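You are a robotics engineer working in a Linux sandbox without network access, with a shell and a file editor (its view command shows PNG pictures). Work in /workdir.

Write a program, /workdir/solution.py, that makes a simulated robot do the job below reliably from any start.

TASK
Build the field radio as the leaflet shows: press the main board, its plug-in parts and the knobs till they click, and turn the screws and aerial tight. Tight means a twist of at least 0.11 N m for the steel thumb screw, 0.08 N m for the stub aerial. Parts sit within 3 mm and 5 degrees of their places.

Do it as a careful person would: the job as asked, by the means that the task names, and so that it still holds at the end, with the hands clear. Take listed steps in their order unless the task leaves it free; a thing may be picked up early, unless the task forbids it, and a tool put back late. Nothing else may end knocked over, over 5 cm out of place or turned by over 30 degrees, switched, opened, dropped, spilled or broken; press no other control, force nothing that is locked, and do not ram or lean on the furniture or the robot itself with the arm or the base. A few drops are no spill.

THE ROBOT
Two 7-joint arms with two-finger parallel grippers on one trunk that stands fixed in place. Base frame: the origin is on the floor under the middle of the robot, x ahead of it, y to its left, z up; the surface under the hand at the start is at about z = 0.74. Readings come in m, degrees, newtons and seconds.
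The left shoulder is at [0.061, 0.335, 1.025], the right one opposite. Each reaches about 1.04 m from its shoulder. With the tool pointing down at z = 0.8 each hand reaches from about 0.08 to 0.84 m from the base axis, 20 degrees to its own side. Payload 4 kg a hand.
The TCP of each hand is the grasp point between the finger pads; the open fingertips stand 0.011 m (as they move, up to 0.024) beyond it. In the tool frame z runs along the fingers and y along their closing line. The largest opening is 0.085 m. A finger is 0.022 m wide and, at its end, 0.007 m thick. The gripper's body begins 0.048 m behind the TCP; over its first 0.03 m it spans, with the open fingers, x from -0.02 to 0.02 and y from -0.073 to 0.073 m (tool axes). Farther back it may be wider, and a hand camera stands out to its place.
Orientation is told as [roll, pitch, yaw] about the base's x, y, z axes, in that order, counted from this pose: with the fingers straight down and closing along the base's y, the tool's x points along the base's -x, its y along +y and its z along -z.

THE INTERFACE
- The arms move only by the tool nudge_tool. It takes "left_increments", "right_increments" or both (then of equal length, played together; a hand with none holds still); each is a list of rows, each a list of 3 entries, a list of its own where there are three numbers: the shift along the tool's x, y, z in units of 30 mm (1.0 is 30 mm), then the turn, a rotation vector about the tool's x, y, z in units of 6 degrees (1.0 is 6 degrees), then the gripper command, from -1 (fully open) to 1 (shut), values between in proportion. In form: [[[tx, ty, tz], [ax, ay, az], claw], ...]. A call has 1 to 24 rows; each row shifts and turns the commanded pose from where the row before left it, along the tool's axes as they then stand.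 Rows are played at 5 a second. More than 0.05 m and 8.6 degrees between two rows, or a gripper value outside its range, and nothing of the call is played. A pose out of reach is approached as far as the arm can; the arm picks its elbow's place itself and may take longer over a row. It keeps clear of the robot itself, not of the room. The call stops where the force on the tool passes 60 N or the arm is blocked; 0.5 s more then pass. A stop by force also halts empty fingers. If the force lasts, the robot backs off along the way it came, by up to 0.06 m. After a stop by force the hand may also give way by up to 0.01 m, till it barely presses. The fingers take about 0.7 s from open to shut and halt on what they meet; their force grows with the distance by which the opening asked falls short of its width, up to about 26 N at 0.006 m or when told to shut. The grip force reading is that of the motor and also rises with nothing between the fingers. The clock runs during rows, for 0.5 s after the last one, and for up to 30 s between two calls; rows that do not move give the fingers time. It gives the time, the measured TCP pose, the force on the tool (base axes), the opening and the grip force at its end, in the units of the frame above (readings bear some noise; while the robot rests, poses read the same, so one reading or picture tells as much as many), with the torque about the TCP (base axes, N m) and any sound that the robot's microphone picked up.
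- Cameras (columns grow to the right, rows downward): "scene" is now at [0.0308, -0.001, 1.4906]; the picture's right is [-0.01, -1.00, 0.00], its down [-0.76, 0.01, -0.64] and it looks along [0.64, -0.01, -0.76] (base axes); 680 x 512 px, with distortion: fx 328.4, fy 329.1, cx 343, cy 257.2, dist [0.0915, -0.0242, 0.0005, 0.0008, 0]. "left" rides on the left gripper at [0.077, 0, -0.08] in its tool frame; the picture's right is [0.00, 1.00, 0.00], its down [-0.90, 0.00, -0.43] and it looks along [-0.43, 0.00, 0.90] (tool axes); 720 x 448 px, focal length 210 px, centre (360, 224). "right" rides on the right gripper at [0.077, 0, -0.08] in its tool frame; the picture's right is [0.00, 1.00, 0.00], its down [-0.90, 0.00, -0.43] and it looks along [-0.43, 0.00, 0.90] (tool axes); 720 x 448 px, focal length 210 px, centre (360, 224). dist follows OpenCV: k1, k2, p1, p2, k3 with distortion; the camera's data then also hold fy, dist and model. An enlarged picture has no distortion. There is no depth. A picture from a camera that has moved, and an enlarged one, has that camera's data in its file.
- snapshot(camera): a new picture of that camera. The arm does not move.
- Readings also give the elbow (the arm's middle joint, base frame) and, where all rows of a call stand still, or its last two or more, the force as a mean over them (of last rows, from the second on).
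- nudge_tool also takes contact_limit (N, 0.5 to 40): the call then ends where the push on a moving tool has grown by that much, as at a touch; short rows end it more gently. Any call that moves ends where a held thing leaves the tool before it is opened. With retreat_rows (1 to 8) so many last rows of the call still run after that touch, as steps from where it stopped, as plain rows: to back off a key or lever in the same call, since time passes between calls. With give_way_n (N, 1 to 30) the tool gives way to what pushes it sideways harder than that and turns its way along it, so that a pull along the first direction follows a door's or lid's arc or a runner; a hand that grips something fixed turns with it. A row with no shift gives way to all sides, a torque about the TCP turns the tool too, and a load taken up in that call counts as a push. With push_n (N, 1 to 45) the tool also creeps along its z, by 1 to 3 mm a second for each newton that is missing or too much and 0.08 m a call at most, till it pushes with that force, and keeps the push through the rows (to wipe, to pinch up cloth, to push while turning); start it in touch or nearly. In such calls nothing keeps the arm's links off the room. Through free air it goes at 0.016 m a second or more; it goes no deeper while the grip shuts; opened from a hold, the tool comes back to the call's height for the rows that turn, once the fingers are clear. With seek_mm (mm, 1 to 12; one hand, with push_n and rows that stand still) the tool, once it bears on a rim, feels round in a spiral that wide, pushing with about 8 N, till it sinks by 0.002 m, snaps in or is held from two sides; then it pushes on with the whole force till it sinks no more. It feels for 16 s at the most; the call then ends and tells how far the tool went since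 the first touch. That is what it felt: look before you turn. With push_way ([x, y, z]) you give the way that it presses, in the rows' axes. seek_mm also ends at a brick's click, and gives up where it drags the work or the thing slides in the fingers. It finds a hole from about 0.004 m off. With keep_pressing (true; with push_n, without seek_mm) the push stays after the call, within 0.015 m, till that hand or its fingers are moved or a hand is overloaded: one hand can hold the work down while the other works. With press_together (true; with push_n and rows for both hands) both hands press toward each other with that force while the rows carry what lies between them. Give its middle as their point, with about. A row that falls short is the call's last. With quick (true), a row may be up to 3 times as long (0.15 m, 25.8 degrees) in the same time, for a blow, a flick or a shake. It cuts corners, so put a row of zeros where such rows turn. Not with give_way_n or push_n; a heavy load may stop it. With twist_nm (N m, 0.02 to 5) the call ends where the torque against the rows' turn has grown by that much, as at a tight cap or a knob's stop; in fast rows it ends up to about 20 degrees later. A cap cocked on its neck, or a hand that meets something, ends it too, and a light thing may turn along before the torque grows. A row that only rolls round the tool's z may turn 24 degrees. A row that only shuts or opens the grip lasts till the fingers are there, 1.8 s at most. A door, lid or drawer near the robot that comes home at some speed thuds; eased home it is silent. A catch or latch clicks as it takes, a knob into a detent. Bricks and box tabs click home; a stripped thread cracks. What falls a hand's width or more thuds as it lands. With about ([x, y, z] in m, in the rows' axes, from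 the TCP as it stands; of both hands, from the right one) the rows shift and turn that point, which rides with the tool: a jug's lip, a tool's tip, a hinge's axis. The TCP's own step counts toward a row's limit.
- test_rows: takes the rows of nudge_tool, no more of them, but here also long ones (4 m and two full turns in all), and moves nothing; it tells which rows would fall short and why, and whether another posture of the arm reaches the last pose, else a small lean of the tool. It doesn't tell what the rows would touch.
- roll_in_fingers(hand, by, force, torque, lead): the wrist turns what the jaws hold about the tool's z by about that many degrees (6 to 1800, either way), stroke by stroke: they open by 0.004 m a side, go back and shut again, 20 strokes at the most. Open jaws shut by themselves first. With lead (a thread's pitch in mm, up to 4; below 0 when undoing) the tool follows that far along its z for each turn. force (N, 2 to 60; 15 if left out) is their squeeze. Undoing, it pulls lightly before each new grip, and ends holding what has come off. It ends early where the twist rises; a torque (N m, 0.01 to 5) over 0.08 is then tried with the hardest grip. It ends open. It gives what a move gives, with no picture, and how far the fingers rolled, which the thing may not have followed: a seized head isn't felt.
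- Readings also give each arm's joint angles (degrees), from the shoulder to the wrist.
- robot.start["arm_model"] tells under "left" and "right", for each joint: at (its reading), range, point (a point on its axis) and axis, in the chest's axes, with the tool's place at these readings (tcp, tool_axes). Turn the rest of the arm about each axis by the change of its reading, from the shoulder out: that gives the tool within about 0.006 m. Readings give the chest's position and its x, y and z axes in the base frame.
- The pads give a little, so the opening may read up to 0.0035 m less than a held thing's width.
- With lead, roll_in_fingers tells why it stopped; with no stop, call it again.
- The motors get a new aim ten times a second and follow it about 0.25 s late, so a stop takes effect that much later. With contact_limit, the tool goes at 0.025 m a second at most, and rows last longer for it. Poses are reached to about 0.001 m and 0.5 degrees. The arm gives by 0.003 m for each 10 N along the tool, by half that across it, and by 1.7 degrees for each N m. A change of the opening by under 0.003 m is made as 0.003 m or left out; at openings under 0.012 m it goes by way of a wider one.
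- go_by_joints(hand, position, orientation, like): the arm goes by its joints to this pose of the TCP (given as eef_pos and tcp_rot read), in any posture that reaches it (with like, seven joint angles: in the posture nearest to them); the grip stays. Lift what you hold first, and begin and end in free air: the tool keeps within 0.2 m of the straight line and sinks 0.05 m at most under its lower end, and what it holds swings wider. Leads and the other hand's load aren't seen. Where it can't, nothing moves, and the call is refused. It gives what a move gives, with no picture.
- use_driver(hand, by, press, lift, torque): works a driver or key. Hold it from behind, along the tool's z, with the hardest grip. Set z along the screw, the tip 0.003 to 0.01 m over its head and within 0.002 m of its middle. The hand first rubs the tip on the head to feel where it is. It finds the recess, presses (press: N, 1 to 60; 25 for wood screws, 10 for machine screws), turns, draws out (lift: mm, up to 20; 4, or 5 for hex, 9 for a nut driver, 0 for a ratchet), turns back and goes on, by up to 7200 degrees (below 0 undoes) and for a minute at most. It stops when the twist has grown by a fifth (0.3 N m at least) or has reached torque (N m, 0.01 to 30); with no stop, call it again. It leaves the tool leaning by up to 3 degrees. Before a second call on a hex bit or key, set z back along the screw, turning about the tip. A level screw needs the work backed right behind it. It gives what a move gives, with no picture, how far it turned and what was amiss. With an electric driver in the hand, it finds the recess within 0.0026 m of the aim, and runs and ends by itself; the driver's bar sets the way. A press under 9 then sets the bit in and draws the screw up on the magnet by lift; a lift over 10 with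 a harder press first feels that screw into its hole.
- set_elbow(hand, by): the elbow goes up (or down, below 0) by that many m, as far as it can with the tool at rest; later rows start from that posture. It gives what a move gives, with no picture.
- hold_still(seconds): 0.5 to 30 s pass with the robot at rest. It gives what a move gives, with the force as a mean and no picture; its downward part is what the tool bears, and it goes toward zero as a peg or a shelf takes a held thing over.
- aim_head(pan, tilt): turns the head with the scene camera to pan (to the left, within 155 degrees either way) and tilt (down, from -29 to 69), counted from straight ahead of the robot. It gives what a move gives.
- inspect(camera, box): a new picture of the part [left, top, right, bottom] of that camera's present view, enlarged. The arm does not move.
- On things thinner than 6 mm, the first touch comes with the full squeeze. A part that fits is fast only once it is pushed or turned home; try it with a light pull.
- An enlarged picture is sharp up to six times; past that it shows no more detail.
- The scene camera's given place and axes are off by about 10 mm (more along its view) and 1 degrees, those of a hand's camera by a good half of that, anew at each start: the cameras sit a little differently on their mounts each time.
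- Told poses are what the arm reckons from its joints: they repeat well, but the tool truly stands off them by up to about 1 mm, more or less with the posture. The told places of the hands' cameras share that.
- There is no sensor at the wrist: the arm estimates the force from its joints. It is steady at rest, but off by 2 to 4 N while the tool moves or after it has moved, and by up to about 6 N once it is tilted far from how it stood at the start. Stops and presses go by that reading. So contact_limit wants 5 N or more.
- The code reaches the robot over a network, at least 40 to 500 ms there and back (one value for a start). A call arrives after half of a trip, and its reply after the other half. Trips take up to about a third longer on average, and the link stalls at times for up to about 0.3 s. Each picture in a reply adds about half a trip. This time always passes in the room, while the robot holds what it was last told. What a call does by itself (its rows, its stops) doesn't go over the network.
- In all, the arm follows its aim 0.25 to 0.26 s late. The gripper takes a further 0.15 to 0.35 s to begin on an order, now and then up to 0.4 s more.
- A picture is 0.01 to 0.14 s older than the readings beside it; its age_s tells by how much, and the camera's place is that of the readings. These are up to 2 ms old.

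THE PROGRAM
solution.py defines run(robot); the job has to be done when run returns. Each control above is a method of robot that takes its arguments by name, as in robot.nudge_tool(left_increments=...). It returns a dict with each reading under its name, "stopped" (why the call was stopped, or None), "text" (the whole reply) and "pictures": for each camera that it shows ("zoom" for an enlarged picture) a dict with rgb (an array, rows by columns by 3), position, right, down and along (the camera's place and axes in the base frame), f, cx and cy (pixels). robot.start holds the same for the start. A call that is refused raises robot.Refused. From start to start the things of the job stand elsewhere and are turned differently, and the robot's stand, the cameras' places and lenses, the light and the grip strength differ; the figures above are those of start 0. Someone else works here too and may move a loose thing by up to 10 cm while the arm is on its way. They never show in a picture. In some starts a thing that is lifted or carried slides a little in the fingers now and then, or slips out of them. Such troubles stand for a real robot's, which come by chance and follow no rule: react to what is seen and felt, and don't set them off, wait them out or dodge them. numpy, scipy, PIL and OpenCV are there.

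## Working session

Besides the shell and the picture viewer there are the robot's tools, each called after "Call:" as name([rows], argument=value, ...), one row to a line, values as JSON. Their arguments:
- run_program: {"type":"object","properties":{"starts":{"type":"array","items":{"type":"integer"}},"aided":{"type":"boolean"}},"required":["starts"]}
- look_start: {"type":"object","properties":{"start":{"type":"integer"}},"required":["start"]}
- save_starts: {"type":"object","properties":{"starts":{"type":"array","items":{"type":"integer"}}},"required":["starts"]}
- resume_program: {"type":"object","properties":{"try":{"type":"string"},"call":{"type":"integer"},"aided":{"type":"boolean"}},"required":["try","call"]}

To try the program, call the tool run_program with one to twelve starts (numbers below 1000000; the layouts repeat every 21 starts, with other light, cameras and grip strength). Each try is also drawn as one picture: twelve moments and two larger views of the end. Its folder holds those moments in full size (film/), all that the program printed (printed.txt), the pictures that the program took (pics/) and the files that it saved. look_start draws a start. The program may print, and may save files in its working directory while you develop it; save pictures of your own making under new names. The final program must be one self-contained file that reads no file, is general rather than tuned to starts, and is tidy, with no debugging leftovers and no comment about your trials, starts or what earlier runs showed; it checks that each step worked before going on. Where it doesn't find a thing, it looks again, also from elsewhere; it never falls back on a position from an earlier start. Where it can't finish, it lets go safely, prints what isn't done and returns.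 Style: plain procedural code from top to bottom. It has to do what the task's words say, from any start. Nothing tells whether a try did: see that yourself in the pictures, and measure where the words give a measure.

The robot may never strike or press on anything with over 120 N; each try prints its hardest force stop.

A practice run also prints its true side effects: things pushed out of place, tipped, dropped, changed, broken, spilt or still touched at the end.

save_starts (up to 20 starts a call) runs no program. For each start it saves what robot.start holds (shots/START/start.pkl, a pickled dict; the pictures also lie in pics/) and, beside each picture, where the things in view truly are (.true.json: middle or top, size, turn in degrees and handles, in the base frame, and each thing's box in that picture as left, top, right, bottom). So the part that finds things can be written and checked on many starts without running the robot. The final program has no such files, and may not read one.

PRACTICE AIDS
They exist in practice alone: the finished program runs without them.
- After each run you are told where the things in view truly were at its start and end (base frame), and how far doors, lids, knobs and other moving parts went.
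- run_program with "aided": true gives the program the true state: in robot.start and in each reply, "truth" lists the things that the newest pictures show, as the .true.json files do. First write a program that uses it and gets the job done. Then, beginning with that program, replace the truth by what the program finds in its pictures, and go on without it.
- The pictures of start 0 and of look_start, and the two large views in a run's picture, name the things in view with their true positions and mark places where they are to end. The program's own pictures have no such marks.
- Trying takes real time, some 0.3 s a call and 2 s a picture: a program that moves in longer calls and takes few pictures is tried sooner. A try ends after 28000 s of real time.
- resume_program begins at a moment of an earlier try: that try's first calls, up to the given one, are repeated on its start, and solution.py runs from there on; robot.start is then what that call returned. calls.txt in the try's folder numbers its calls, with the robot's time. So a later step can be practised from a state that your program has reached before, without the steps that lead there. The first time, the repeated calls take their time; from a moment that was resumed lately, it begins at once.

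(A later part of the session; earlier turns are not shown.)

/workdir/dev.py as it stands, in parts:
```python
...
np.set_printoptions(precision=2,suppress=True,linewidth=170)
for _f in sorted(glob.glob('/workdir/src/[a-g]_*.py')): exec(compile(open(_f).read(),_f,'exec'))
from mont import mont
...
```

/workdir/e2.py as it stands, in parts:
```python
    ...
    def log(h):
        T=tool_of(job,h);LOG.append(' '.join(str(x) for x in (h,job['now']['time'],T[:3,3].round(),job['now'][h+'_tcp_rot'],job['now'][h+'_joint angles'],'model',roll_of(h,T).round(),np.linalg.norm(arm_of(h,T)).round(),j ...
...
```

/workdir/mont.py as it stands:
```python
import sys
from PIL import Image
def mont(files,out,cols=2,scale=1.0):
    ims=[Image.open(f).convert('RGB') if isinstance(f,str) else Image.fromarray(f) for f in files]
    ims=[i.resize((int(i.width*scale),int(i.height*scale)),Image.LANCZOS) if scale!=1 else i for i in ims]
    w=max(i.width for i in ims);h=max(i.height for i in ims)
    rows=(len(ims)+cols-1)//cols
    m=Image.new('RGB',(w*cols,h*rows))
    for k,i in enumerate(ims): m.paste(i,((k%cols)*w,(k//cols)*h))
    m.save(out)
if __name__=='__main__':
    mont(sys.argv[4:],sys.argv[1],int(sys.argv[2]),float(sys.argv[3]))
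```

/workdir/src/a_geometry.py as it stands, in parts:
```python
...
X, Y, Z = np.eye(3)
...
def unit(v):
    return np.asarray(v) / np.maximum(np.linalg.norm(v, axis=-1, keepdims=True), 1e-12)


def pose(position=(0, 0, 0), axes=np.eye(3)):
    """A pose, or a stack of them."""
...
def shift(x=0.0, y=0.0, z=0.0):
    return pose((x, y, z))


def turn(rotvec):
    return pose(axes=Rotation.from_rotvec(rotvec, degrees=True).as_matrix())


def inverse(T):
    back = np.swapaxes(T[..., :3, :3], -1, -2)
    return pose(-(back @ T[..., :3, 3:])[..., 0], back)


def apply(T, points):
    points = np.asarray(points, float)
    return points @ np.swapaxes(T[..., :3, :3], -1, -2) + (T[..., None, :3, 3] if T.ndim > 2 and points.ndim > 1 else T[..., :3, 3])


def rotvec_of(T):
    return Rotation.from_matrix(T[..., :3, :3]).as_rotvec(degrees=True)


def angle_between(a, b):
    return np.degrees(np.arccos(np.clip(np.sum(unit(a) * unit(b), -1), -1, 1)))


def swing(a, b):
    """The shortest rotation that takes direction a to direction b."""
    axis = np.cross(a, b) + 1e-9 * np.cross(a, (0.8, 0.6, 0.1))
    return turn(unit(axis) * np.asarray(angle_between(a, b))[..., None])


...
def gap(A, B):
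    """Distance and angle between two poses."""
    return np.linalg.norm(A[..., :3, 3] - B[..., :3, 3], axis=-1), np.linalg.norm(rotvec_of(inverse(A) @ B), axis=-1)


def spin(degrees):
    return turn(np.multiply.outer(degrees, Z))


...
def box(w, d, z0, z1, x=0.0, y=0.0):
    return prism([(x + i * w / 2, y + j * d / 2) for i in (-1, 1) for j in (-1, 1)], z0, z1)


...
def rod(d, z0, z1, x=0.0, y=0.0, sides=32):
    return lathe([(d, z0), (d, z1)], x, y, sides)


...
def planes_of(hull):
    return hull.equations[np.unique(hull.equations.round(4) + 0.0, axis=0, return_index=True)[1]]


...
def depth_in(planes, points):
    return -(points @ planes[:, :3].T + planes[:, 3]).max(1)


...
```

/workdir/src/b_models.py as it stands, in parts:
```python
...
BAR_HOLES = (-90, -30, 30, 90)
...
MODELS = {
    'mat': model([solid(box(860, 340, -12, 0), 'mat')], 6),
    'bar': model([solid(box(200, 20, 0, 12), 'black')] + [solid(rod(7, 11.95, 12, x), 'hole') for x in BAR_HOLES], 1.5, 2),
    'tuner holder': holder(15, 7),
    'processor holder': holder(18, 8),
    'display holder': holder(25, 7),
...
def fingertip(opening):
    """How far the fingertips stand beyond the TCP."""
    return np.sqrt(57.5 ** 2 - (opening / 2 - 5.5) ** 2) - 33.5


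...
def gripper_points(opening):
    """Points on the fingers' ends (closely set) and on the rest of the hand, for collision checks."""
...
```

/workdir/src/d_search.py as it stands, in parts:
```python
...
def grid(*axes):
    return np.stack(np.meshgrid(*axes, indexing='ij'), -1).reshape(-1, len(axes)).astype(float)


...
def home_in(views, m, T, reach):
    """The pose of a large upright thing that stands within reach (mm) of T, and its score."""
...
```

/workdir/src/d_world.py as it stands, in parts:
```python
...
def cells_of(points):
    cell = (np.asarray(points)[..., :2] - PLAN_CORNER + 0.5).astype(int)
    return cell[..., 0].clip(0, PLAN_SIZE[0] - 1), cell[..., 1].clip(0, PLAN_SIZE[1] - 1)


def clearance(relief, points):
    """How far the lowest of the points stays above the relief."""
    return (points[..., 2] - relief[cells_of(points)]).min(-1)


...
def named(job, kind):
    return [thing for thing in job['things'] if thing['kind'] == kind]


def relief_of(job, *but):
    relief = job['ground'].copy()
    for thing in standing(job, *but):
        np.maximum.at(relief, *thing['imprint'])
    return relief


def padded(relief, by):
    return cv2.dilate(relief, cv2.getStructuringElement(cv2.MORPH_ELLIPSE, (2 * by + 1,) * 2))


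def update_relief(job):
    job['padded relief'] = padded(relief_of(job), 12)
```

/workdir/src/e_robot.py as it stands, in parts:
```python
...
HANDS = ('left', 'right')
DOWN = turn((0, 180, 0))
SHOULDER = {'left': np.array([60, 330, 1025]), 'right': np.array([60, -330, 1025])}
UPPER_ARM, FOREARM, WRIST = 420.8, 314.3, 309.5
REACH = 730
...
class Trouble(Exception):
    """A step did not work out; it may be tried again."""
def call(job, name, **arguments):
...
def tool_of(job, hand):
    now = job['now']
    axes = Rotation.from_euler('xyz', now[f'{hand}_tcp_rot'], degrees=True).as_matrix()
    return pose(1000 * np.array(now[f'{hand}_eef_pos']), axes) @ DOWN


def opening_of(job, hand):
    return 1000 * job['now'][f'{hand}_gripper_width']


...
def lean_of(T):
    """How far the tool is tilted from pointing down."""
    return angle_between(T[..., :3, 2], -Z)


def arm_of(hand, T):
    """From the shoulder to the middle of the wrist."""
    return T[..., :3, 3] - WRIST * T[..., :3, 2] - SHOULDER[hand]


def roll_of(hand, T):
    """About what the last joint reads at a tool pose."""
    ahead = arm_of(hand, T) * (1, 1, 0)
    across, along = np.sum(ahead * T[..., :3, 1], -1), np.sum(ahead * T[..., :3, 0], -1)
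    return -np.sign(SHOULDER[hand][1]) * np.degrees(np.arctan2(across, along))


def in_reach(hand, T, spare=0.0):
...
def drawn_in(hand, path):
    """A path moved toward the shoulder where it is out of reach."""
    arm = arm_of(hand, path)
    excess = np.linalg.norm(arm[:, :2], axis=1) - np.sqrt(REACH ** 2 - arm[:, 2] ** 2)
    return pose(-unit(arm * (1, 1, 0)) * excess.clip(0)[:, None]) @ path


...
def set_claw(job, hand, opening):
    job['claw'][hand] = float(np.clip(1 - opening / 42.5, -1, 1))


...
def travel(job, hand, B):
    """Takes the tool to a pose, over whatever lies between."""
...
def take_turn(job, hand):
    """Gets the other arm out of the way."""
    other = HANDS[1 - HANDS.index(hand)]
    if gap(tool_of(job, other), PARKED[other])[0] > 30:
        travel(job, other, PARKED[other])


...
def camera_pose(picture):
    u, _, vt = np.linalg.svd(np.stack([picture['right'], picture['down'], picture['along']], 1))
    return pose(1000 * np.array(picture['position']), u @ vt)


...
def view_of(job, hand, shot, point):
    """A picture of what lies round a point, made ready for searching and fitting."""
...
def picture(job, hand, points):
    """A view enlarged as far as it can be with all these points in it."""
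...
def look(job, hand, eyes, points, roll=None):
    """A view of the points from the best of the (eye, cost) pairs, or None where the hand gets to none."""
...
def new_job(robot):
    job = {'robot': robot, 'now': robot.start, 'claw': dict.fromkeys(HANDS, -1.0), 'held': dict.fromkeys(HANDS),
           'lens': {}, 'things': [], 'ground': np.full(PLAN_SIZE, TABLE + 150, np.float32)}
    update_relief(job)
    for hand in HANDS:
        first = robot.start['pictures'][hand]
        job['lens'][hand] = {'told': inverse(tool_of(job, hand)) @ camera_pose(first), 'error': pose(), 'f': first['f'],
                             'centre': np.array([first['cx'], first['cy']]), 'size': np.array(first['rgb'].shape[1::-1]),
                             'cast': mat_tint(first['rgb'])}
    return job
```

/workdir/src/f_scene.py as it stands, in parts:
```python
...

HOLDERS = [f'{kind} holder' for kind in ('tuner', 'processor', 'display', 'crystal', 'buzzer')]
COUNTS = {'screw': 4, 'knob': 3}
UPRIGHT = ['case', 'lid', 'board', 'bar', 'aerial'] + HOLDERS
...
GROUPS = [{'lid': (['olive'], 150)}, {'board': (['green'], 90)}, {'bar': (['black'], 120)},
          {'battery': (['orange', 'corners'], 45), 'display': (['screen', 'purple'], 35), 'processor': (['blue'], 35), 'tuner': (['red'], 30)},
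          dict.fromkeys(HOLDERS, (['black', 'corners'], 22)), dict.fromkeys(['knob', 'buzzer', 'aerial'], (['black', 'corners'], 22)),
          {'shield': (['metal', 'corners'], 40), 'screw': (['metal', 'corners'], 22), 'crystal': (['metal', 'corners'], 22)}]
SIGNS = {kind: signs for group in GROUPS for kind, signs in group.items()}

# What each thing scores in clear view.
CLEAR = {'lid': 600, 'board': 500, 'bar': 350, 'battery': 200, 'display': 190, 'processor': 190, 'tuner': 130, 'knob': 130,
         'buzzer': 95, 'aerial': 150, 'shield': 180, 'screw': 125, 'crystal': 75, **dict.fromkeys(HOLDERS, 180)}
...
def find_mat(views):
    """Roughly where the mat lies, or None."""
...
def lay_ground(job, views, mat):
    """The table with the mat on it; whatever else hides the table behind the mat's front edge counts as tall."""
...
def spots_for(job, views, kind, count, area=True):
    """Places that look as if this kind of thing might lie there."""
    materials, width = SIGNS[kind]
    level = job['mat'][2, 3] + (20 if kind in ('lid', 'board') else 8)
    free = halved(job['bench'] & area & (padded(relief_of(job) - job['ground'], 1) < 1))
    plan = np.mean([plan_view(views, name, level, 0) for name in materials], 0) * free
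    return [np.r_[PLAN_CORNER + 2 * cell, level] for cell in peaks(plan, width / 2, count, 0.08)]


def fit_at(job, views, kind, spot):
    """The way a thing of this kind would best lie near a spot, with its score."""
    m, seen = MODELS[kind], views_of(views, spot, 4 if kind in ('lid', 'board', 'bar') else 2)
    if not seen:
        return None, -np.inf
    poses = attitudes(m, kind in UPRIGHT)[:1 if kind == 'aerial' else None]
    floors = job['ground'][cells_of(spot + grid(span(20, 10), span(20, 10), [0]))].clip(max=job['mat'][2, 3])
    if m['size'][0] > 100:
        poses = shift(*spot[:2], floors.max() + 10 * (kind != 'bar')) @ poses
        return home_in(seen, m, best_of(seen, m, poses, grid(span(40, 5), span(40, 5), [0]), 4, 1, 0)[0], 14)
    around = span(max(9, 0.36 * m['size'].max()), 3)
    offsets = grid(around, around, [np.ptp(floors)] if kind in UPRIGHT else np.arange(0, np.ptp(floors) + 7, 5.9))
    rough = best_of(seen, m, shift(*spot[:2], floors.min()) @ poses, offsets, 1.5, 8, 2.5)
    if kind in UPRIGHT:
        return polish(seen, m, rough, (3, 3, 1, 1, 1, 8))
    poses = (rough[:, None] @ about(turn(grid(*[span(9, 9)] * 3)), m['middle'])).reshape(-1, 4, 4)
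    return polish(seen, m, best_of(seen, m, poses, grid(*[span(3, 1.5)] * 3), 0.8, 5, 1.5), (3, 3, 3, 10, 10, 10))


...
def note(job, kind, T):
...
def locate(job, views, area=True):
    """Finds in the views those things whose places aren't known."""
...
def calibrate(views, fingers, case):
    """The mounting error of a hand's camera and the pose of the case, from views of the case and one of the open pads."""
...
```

```bash
cd /workdir && cat >> src/f_scene.py <<'E'


# ---------------------------------------------------------------- the survey

def wide_picture(job, hand, shot=None):
    shot = shot or call(job, 'snapshot', camera=hand)['pictures'][hand]
    return view_of(job, hand, shot, np.r_[camera_pose(shot)[:2, 3], TABLE])


def aim(job, hand, eye, tilt):
    """Puts the camera at the eye, with the fingers behind it and pointing ahead by some tilt."""
    axes = turn((0, -tilt, 0)) @ spin(180) @ DOWN
    take_turn(job, hand)
    set_claw(job, hand, 85)
    travel(job, hand, drawn_in(hand, (pose(eye - apply(axes, job['lens'][hand]['told'][:3, 3])) @ axes)[None])[0])


def find_case(job):
    """Maps the bench and finds the case on it, roughly."""
    views = [wide_picture(job, hand, job['now']['pictures'][hand]) for hand in HANDS]
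    for side in (100, 300, 0, None):
        mat = find_mat(views)
        if mat is not None:
            lay_ground(job, views, mat)
            fits = [fit_at(job, [view], 'case', spot) for view in views for spot in spots_for(job, [view], 'case', 3)]
            T, score = max(fits, key=lambda fit: fit[1], default=(None, 0))
            keep('find_case', views, fits=fits) #dev
            if score > 0.4 * CLEAR['case']:
                return views, T
        if side is None:
            raise Trouble('the case is not to be seen')
        views = []
        for hand in HANDS:
            aim(job, hand, (520, np.sign(SHOULDER[hand][1]) * side, 1150), 35)
            views.append(wide_picture(job, hand))


def calibrate_on(job, hand, case):
    """Learns how a hand's camera is mounted by viewing the case from three sides; gives the case's pose."""
    middle, points = case[:3, 3], apply(case, box(230, 130, 0, 40))
    eyes = [(middle + apply(spin(way), (away, 0, 215)), away / 100) for way in range(0, 360, 45) for away in (90, 160, 240)]
    views = [look(job, hand, eyes, points, roll) for roll in (100, -100)]
    aim(job, hand, middle + (-140, 50 * np.sign(SHOULDER[hand][1]), 260), 32)
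    views = [picture(job, hand, points)] + [view for view in views if view]
    fingers = picture(job, hand, apply(tool_of(job, hand), box(30, 110, -35, 20)))
    case = max((home_in(views[:1], MODELS['case'], case @ spin(way), 28) for way in (0, 180)), key=lambda fit: fit[1])[0]
    job['lens'][hand]['error'], case = calibrate(views, fingers, case)
    keep('calibrate', views + [fingers], case=case, error=job['lens'][hand]['error']) #dev
    return case


def strips(job, hand, lanes):
    """Close views, from two sides, of lanes across the mat."""
    views = []
    for ahead, tilt, order in ((-180, 35, lanes), (40, 8, lanes[::-1])):
        for y in order:
            middle = np.array([job['mat'][0, 3], y, job['mat'][2, 3]])
            aim(job, hand, middle + (ahead, 0, 285), tilt)
            views += [picture(job, hand, middle + box(165, 310, 0, 0, x)) for x in (-150, 5, 160)]
    return views


def lanes_for(job, hand, lanes=None):
    lanes = job['mat'][1, 3] + np.array([405, 135, -135, -405]) if lanes is None else lanes
    return [y for y in lanes if (y > 0) == (hand == 'left')]


def look_again(job, lanes=None):
    """Looks for whatever is missing, along some lanes or all of them."""
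    views = [view for hand in HANDS for view in strips(job, hand, lanes_for(job, hand, lanes))]
    locate(job, views)
    keep('look_again', views) #dev


def survey(job):
    wide, case = find_case(job)
    radio = note(job, 'case', case)
    job['ground'] = np.maximum(job['ground'], TABLE + 100)
    update_relief(job)
    views = []
    for hand in HANDS:
        put(radio, calibrate_on(job, hand, radio['pose']))
        wide.append(wide_picture(job, hand))
        views += strips(job, hand, lanes_for(job, hand))
    mat = job['mat']
    mat[2, 3] = radio['pose'][2, 3]
    mat = home_in(wide[-1:], MODELS['mat'], mat, 14)[0]
    lay_ground(job, wide[-2:] + views, shift(*mat[:2, 3], radio['pose'][2, 3]) @ spin(rotvec_of(mat)[2]))
    radio['done'] = True
    locate(job, views)
    keep('survey', wide + views, mat=job['mat']) #dev
E
cat > src/g_plan.py <<'E'


# ---------------------------------------------------------------- planning how to take a thing to its place

# Where each thing may be pinched: the middle, the closing line, the width, and how poor a hold that is.
PINCHES = {
    'board': [((5, 0, 6), Y, 17.7, 0)],
    'lid': [((-5, 10, 30), Y, 12.2, 0)],
    'display': [((0, 0, 13), Y, 22, 0), ((0, 0, 13), X, 34, 0), ((0, 0, 7.8), Y, 28, 1.5), ((0, 0, 7.8), X, 38, 1.5)],
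    'processor': [((0, -12, 13), X, 18, 0.3), ((0, 0, 7.8), Y, 40, 1), ((0, 0, 7.8), X, 24, 1)],
    'tuner': [((0, 0, 12.5), Y, 18, 0), ((0, 0, 12.5), X, 14.7, 0), ((0, 0, 7.8), Y, 30, 1.5), ((0, 0, 7.8), X, 21, 1.5)],
    'crystal': [((0, 0, 11.5), Y, 21, 0), ((0, 0, 11.5), X, 13, 0), ((0, 0, 8), Z, 16, 2)],
    'buzzer': [((0, 0, 12.3), apply(spin(way), X), 15, 0) for way in (0, 30, 60)],
    'battery': [((0, 0, 12), Y, 48, 0), ((0, 0, 12), X, 26, 0), ((0, 0, 9), Z, 18, 0.5)],
    'shield': [((0, 0, 13), Y, 40, 0), ((0, 0, 13), X, 30, 0)],
    'screw': [((0, 0, 20), Y, 20, 0)],
    'knob': [((0, 0, 8), Y, 22.3, 0)],
    'aerial': [((0, 0, 40), Y, 14, 0)]}
STEEPEST = {'screw': 12, 'aerial': 12, 'lid': 12, 'board': 22}
TIGHT, ROOMY = 7, 14
REGRIP = 4.0


@functools.cache
def grips_of(kind):
    """Tool poses in a thing's frame that pinch it cleanly, with their widths and costs."""
    m = MODELS[kind]
    points = np.vstack([m['edges'][:, 0], m['corners']])
    pitches = np.r_[np.arange(0, 360, 10), 175, 185]
    across, depth = grid((-5, -2.5, 0, 2.5, 5), (2, 3.5, 5, 8)).T
    grips, widths, costs = [], [], []
    for middle, line, width, cost in PINCHES[kind]:
        tip = fingertip(width)
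        frames = (pose(middle) @ swing(Y, line) @ turn(np.outer(pitches, Y)))[:, None] @ spin([0, 180])
        for frame in frames.reshape(-1, 4, 4):
            tools = frame @ pose(np.c_[across, 0 * depth, depth - tip])
            x, y, z = np.moveaxis(apply(inverse(tools), points), -1, 0)
            clean = ~np.any((np.abs(x) < 12) & (z < tip + 0.8) & (np.abs(y) > width / 2 + 0.4) | (z < -45), 1)
            grips.extend(tools[clean])
            widths.extend([width] * clean.sum())
            costs.extend((cost + 0.4 * (across / 5) ** 2 + 5 / depth ** 2)[clean])
    return np.array(grips), np.array(widths), np.array(costs)


def twins_of(m, T):
    return T @ spin(np.arange(m['fold']) * 360 / m['fold'])


def ways_to_rest(kind):
    """The directions of a thing's frame that point up when it lies at rest."""
    if kind in ('screw', 'knob', 'buzzer'):
        return np.array([X, -X, Z][:2 if kind == 'screw' else 3])
    if kind in UPRIGHT:
        return Z[None]
    m = MODELS[kind]
    planes = planes_of(ConvexHull(m['corners']))
    steady = np.ones(len(planes), bool)
    for weight in m['faces'][:, 0].mean(0) + np.r_[np.eye(3), -np.eye(3)] * 1.5:
        feet = weight - (planes @ np.r_[weight, 1])[:, None] * planes[:, :3]
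        steady &= depth_in(planes, feet) > -0.01
    return -planes[steady & (planes[:, 2] < 0.7), :3]


def resting_places(job, thing):
    """Poses on free parts of the mat, or for screws in the bar, where a thing can be put down for a new grip."""
    m, level = thing['model'], job['mat'][2, 3]
    relief = relief_of(job, thing)
    radius = np.linalg.norm(m['size'][:2]) / 2
    room = cv2.distanceTransform(np.uint8(relief < level + 1), cv2.DIST_L2, 5)
    inside = cv2.distanceTransform(np.uint8(relief > level - 1), cv2.DIST_L2, 5) > radius + 12
    merit = np.where(inside, room.clip(max=radius + 60), 0) - 0.1 * np.abs(np.arange(PLAN_SIZE[0]) + PLAN_CORNER[0] - 600)[:, None]
    spots = []
    for first in range(0, PLAN_SIZE[1], 125):
        band = merit[:, first:first + 125]
        cell = np.add(np.unravel_index(band.argmax(), band.shape), (0, first))
        if inside[tuple(cell)] and room[tuple(cell)] > radius + 12:
            spots.append(np.r_[PLAN_CORNER + cell, level])
    lying = (spin(np.arange(0, 360, 30))[:, None] @ swing(ways_to_rest(thing['kind']), Z) @ pose(-m['middle'])).reshape(-1, 4, 4)
    lying = pose(-np.outer(apply(lying, m['corners'])[..., 2].min(1), Z)) @ lying
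    places = [pose(spot) @ lying for spot in spots]
    for bar in named(job, 'bar') * (thing['kind'] == 'screw'):
        holes = [bar['pose'] @ shift(x, 0, 3) for x in BAR_HOLES]
        places += [twins_of(m, T) for T in holes if relief[cells_of(apply(T, rod(22, 0, 0)))].max() < T[2, 3] + 10]
    return np.concatenate(places) if places else np.zeros((0, 4, 4))


def leaned(hand, tools):
    """Tool poses tipped toward the shoulder as far as the arm's length demands, and by how many degrees."""
    arm = arm_of(hand, shift(z=25) @ tools)
    angle = np.degrees((np.linalg.norm(arm, axis=-1) - REACH + 2).clip(0) / WRIST * 1.1)
    return pose(tools[..., :3, 3], (turn(unit(np.cross(tools[..., :3, 2], arm)) * angle[..., None]) @ tools)[..., :3, :3]), angle


def strain(job, hand, tools):
    """How awkward these tool poses are for an arm; infinite where it can't take them."""
    lean = lean_of(tools)
    cost = (lean / 32) ** 2 + (roll_of(hand, tools) / 150) ** 4 + 0.3 * ~in_reach(hand, tools, 15)
    cost[(lean > 61) | ~in_reach(hand, tools) | ~in_reach(hand, shift(z=25) @ tools)] = np.inf
    for T in job['beyond'][hand]:
        alike = np.sum(tools[:, :3, :3] * T[:3, :3], (1, 2)) > 2.85
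        cost[alike & (np.linalg.norm(tools[:, :3, 3] - T[:3, 3], axis=1) < 120)] = np.inf
    return cost


def room_round(job, thing):
    """The relief without a thing, padded by several margins, and the thing's own."""
    relief = relief_of(job, thing)
    room = {by: padded(relief, by) for by in (1, 2, 6)}
    room['own'] = np.zeros_like(relief)
    if thing['pose'] is not None:
        np.maximum.at(room['own'], *thing['imprint'])
    return room


def crowding(room, tools, widths, picking):
    """0 where the fingers have room to spare at these poses, 1 where they just fit, infinite where they don't."""
    def clear(relief, part, spare, margin, i):
        result = np.zeros(len(tools), bool)
        for width in np.unique(widths[i]):
            j = i & (widths == width)
            result[j] = clearance(relief, apply(tools[j], gripper_points(width + spare)[part])) > margin
        return result

    fits = clear(room[1], 0, 0, 0.8, np.ones(len(tools), bool))
    fits = clear(room[6], 1, TIGHT, 4, clear(room[1], 0, TIGHT, 0.8, fits))
    roomy = clear(room[2], 0, ROOMY, 1.3, fits)
    if picking:
        roomy = clear(room['own'], 0, ROOMY, 0.5, roomy)
        fits = roomy | clear(room['own'], 0, TIGHT, 0.5, fits & ~roomy)
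    return np.where(fits, 1.0 - roomy, np.inf)


def cheapest_route(table, costs, starts, seats):
    """The (station, hand, grip) entries along the cheapest way from a start to a seat, and its cost."""
    onward = np.where(seats, 0, np.inf).astype(np.float32)
    rests = ~(starts | seats)
    for _ in range(4 if rests.any() else 1):
        finish = (table[~starts] + onward[~starts, None, None]).min(0) + costs
        onward[rests] = REGRIP + (table[rests] + finish).min((1, 2), initial=np.inf)
    total = table[starts] + finish
    station, hand, grip = np.unravel_index(total.argmin(), total.shape)
    route = [(station, hand, grip)]
    while np.isfinite(total.min()) and len(route) < 10:
        station = (table[:, hand, grip] + onward).argmin()
        route.append((station, hand, grip))
        if seats[station]:
            break
        hand, grip = np.unravel_index((table[station] + finish).argmin(), finish.shape)
        route.append((station, hand, grip))
    return route, total.min()


def plan_by(job, thing, room, rests, seats, hand):
    """The best first move of a way from where a thing is to one of the seats, resting on the way at need."""
    kind = thing['kind']
    grips, widths, costs = grips_of(kind)
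    holding = thing['pose'] is None
    if holding:
        count = len(grips) * (len(rests) > 0)
        grips = np.concatenate([inverse(job['held'][hand][1])[None], grips[:count]])
        widths, costs = np.r_[round(opening_of(job, hand)), widths[:count]], np.r_[0, costs[:count]]
    first = pose()[None] if holding else twins_of(thing['model'], thing['pose'])
    stations = np.concatenate([first, rests, seats])
    order = np.arange(len(stations))
    is_start, is_seat = order < len(first), order >= len(first) + len(rests)
    steep = stations[:, 2, :3] @ grips[:, :3, 2].T < -0.48
    steep[is_seat] &= angle_between(grips[:, :3, 2], -Z) < STEEPEST.get(kind, 60) + 8 * holding
    table = np.full((len(stations), 2, len(grips)), np.inf, np.float32)
    s, g = np.nonzero(steep)
    for h, name in enumerate(HANDS):
        tools, extra = stations[s] @ grips[g], np.zeros(len(s))
        picks = is_start[s]
        tools[picks], angle = leaned(name, tools[picks])
        extra[picks] = np.where(angle < 5, 0.6 * angle, np.inf)
        if hand:
            extra[picks] += gap(tools[picks], tool_of(job, name))[1].clip(max=90) / 90 if name == hand else 2
        table[s, h, g] = strain(job, name, tools) + extra
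    checked = np.zeros(table.shape, bool)
    if holding:
        table[:, :, 0][:, 1 - HANDS.index(hand)] = table[0] = np.inf
        table[0, HANDS.index(hand), 0] = 0
        checked[0] = True
    while True:
        route, cost = cheapest_route(table, costs, is_start, is_seat)
        if not np.isfinite(cost):
            return {'cost': np.inf}
        if all(checked[entry] for entry in route):
            break
        for s, h, g in route:
            if not checked[s, h, g]:
                alike = np.sum(grips[:, :3, :3] * grips[g, :3, :3], (1, 2)) > 2.85
                g = np.flatnonzero(alike & ~checked[s, h] & np.isfinite(table[s, h]))
                tools = leaned(HANDS[h], stations[s] @ grips[g])[0] if is_start[s] else stations[s] @ grips[g]
                table[s, h, g] += crowding(room, tools, widths[g], is_start[s])
                checked[s, h, g] = True
    (start, h, g), (end, _, _) = route[:2]
    tool = leaned(HANDS[h], stations[start] @ grips[g])[0]
    log('route', kind, round(float(cost), 1), [(HANDS[h], stations[s, :3, 3].round().tolist(), round(float(lean_of(stations[s] @ grips[g])))) for s, h, g in route]) #dev
    return {'cost': cost, 'hand': HANDS[h], 'tool': tool, 'grip': grips[g], 'width': widths[g], 'goal': stations[end], 'seated': is_seat[end],
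            'spare': ROOMY if crowding(room, tool[None], widths[g, None], True)[0] == 0 else TIGHT}


def plan_for(job, thing, seats, hand=None):
    """How to go on with a thing that lies loose or is held by the hand."""
    room = room_round(job, thing)
    plan = plan_by(job, thing, room, np.zeros((0, 4, 4)), seats, hand)
    if plan['cost'] > REGRIP + 4:
        plan = plan_by(job, thing, room, resting_places(job, thing), seats, hand)
    if not np.isfinite(plan['cost']):
        raise Trouble(f"there is no way to bring the {thing['kind']} to its place")
    return plan
E
python - <<'E'
s=open('/workdir/src/f_scene.py').read()
s=s.replace("SIGNS = {kind: signs for group in GROUPS for kind, signs in group.items()}","SIGNS = {'case': (['olive'], 150), **{kind: signs for group in GROUPS for kind, signs in group.items()}}")
s=s.replace("CLEAR = {'lid': 600,","CLEAR = {'case': 700, 'lid': 600,")
s=s.replace("(20 if kind in ('lid', 'board') else 8)","(20 if kind in ('case', 'lid', 'board') else 8)")
s=s.replace("floors.max() + 10 * (kind != 'bar')","floors.max() + 10 * (kind in ('lid', 'board'))")
open('/workdir/src/f_scene.py','w').write(s)
s=open('/workdir/src/e_robot.py').read()
s=s.replace("'lens': {}, 'things': [],","'beyond': {hand: [] for hand in HANDS}, 'lens': {}, 'things': [],")
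open('/workdir/src/e_robot.py','w').write(s)
s=open('/workdir/dev.py').read()
s=s.replace("for _f in sorted(glob.glob('/workdir/src/[a-g]_*.py'))","def keep(*a,**k): pass\ndef log(*a): print(*a)\nfor _f in sorted(glob.glob('/workdir/src/[a-h]_*.py'))")
open('/workdir/dev.py','w').write(s)
E
cat t17.out | cut -c1-220
```

```text
010_start0 36s mat [-1.89 -2.87  0.  ]
011_start1 38s mat [-5.75 -1.58  0.  ]; MISS screw [ 567. -165.  767.] 63; MISS tuner holder [ 795. -164.  758.] 100; MISS crystal holder [ 720. -230.  758.] 98
011_start3 30s mat [-0.89  0.76  0.19]; MISS crystal [ 575. -264.  758.] 335; MISS shield [524.  57. 762.] 8
011_start4 30s mat [-0.91  3.75 -0.  ]; MISS tuner holder [ 796. -116.  758.] 100; MISS crystal holder [ 722. -181.  758.] 98
011_start5 27s mat [ 0.53 -2.68 -0.  ]
011_start6 31s mat [-0.05 -3.1   0.33]; MISS aerial [ 685. -212.  799.] 5
011_start7 27s mat [-0.12 -1.96  0.  ]; MISS crystal [527.  10. 758.] 6; MISS screw [507. -10. 748.] 6
011_start8 31s mat [-2.39 -3.44  0.43]; MISS tuner holder [ 795. -116.  758.] 100; MISS crystal holder [ 721. -181.  758.] 100
011_start9 32s mat [-2.52 -1.38 -0.  ]; MISS tuner holder [ 795. -166.  759.] 98; MISS crystal holder [ 720. -231.  759.] 100
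011_start10 36s mat [-0.87  1.43  0.18]
011_start12 29s mat [-0.58 -1.02 -0.  ]
```

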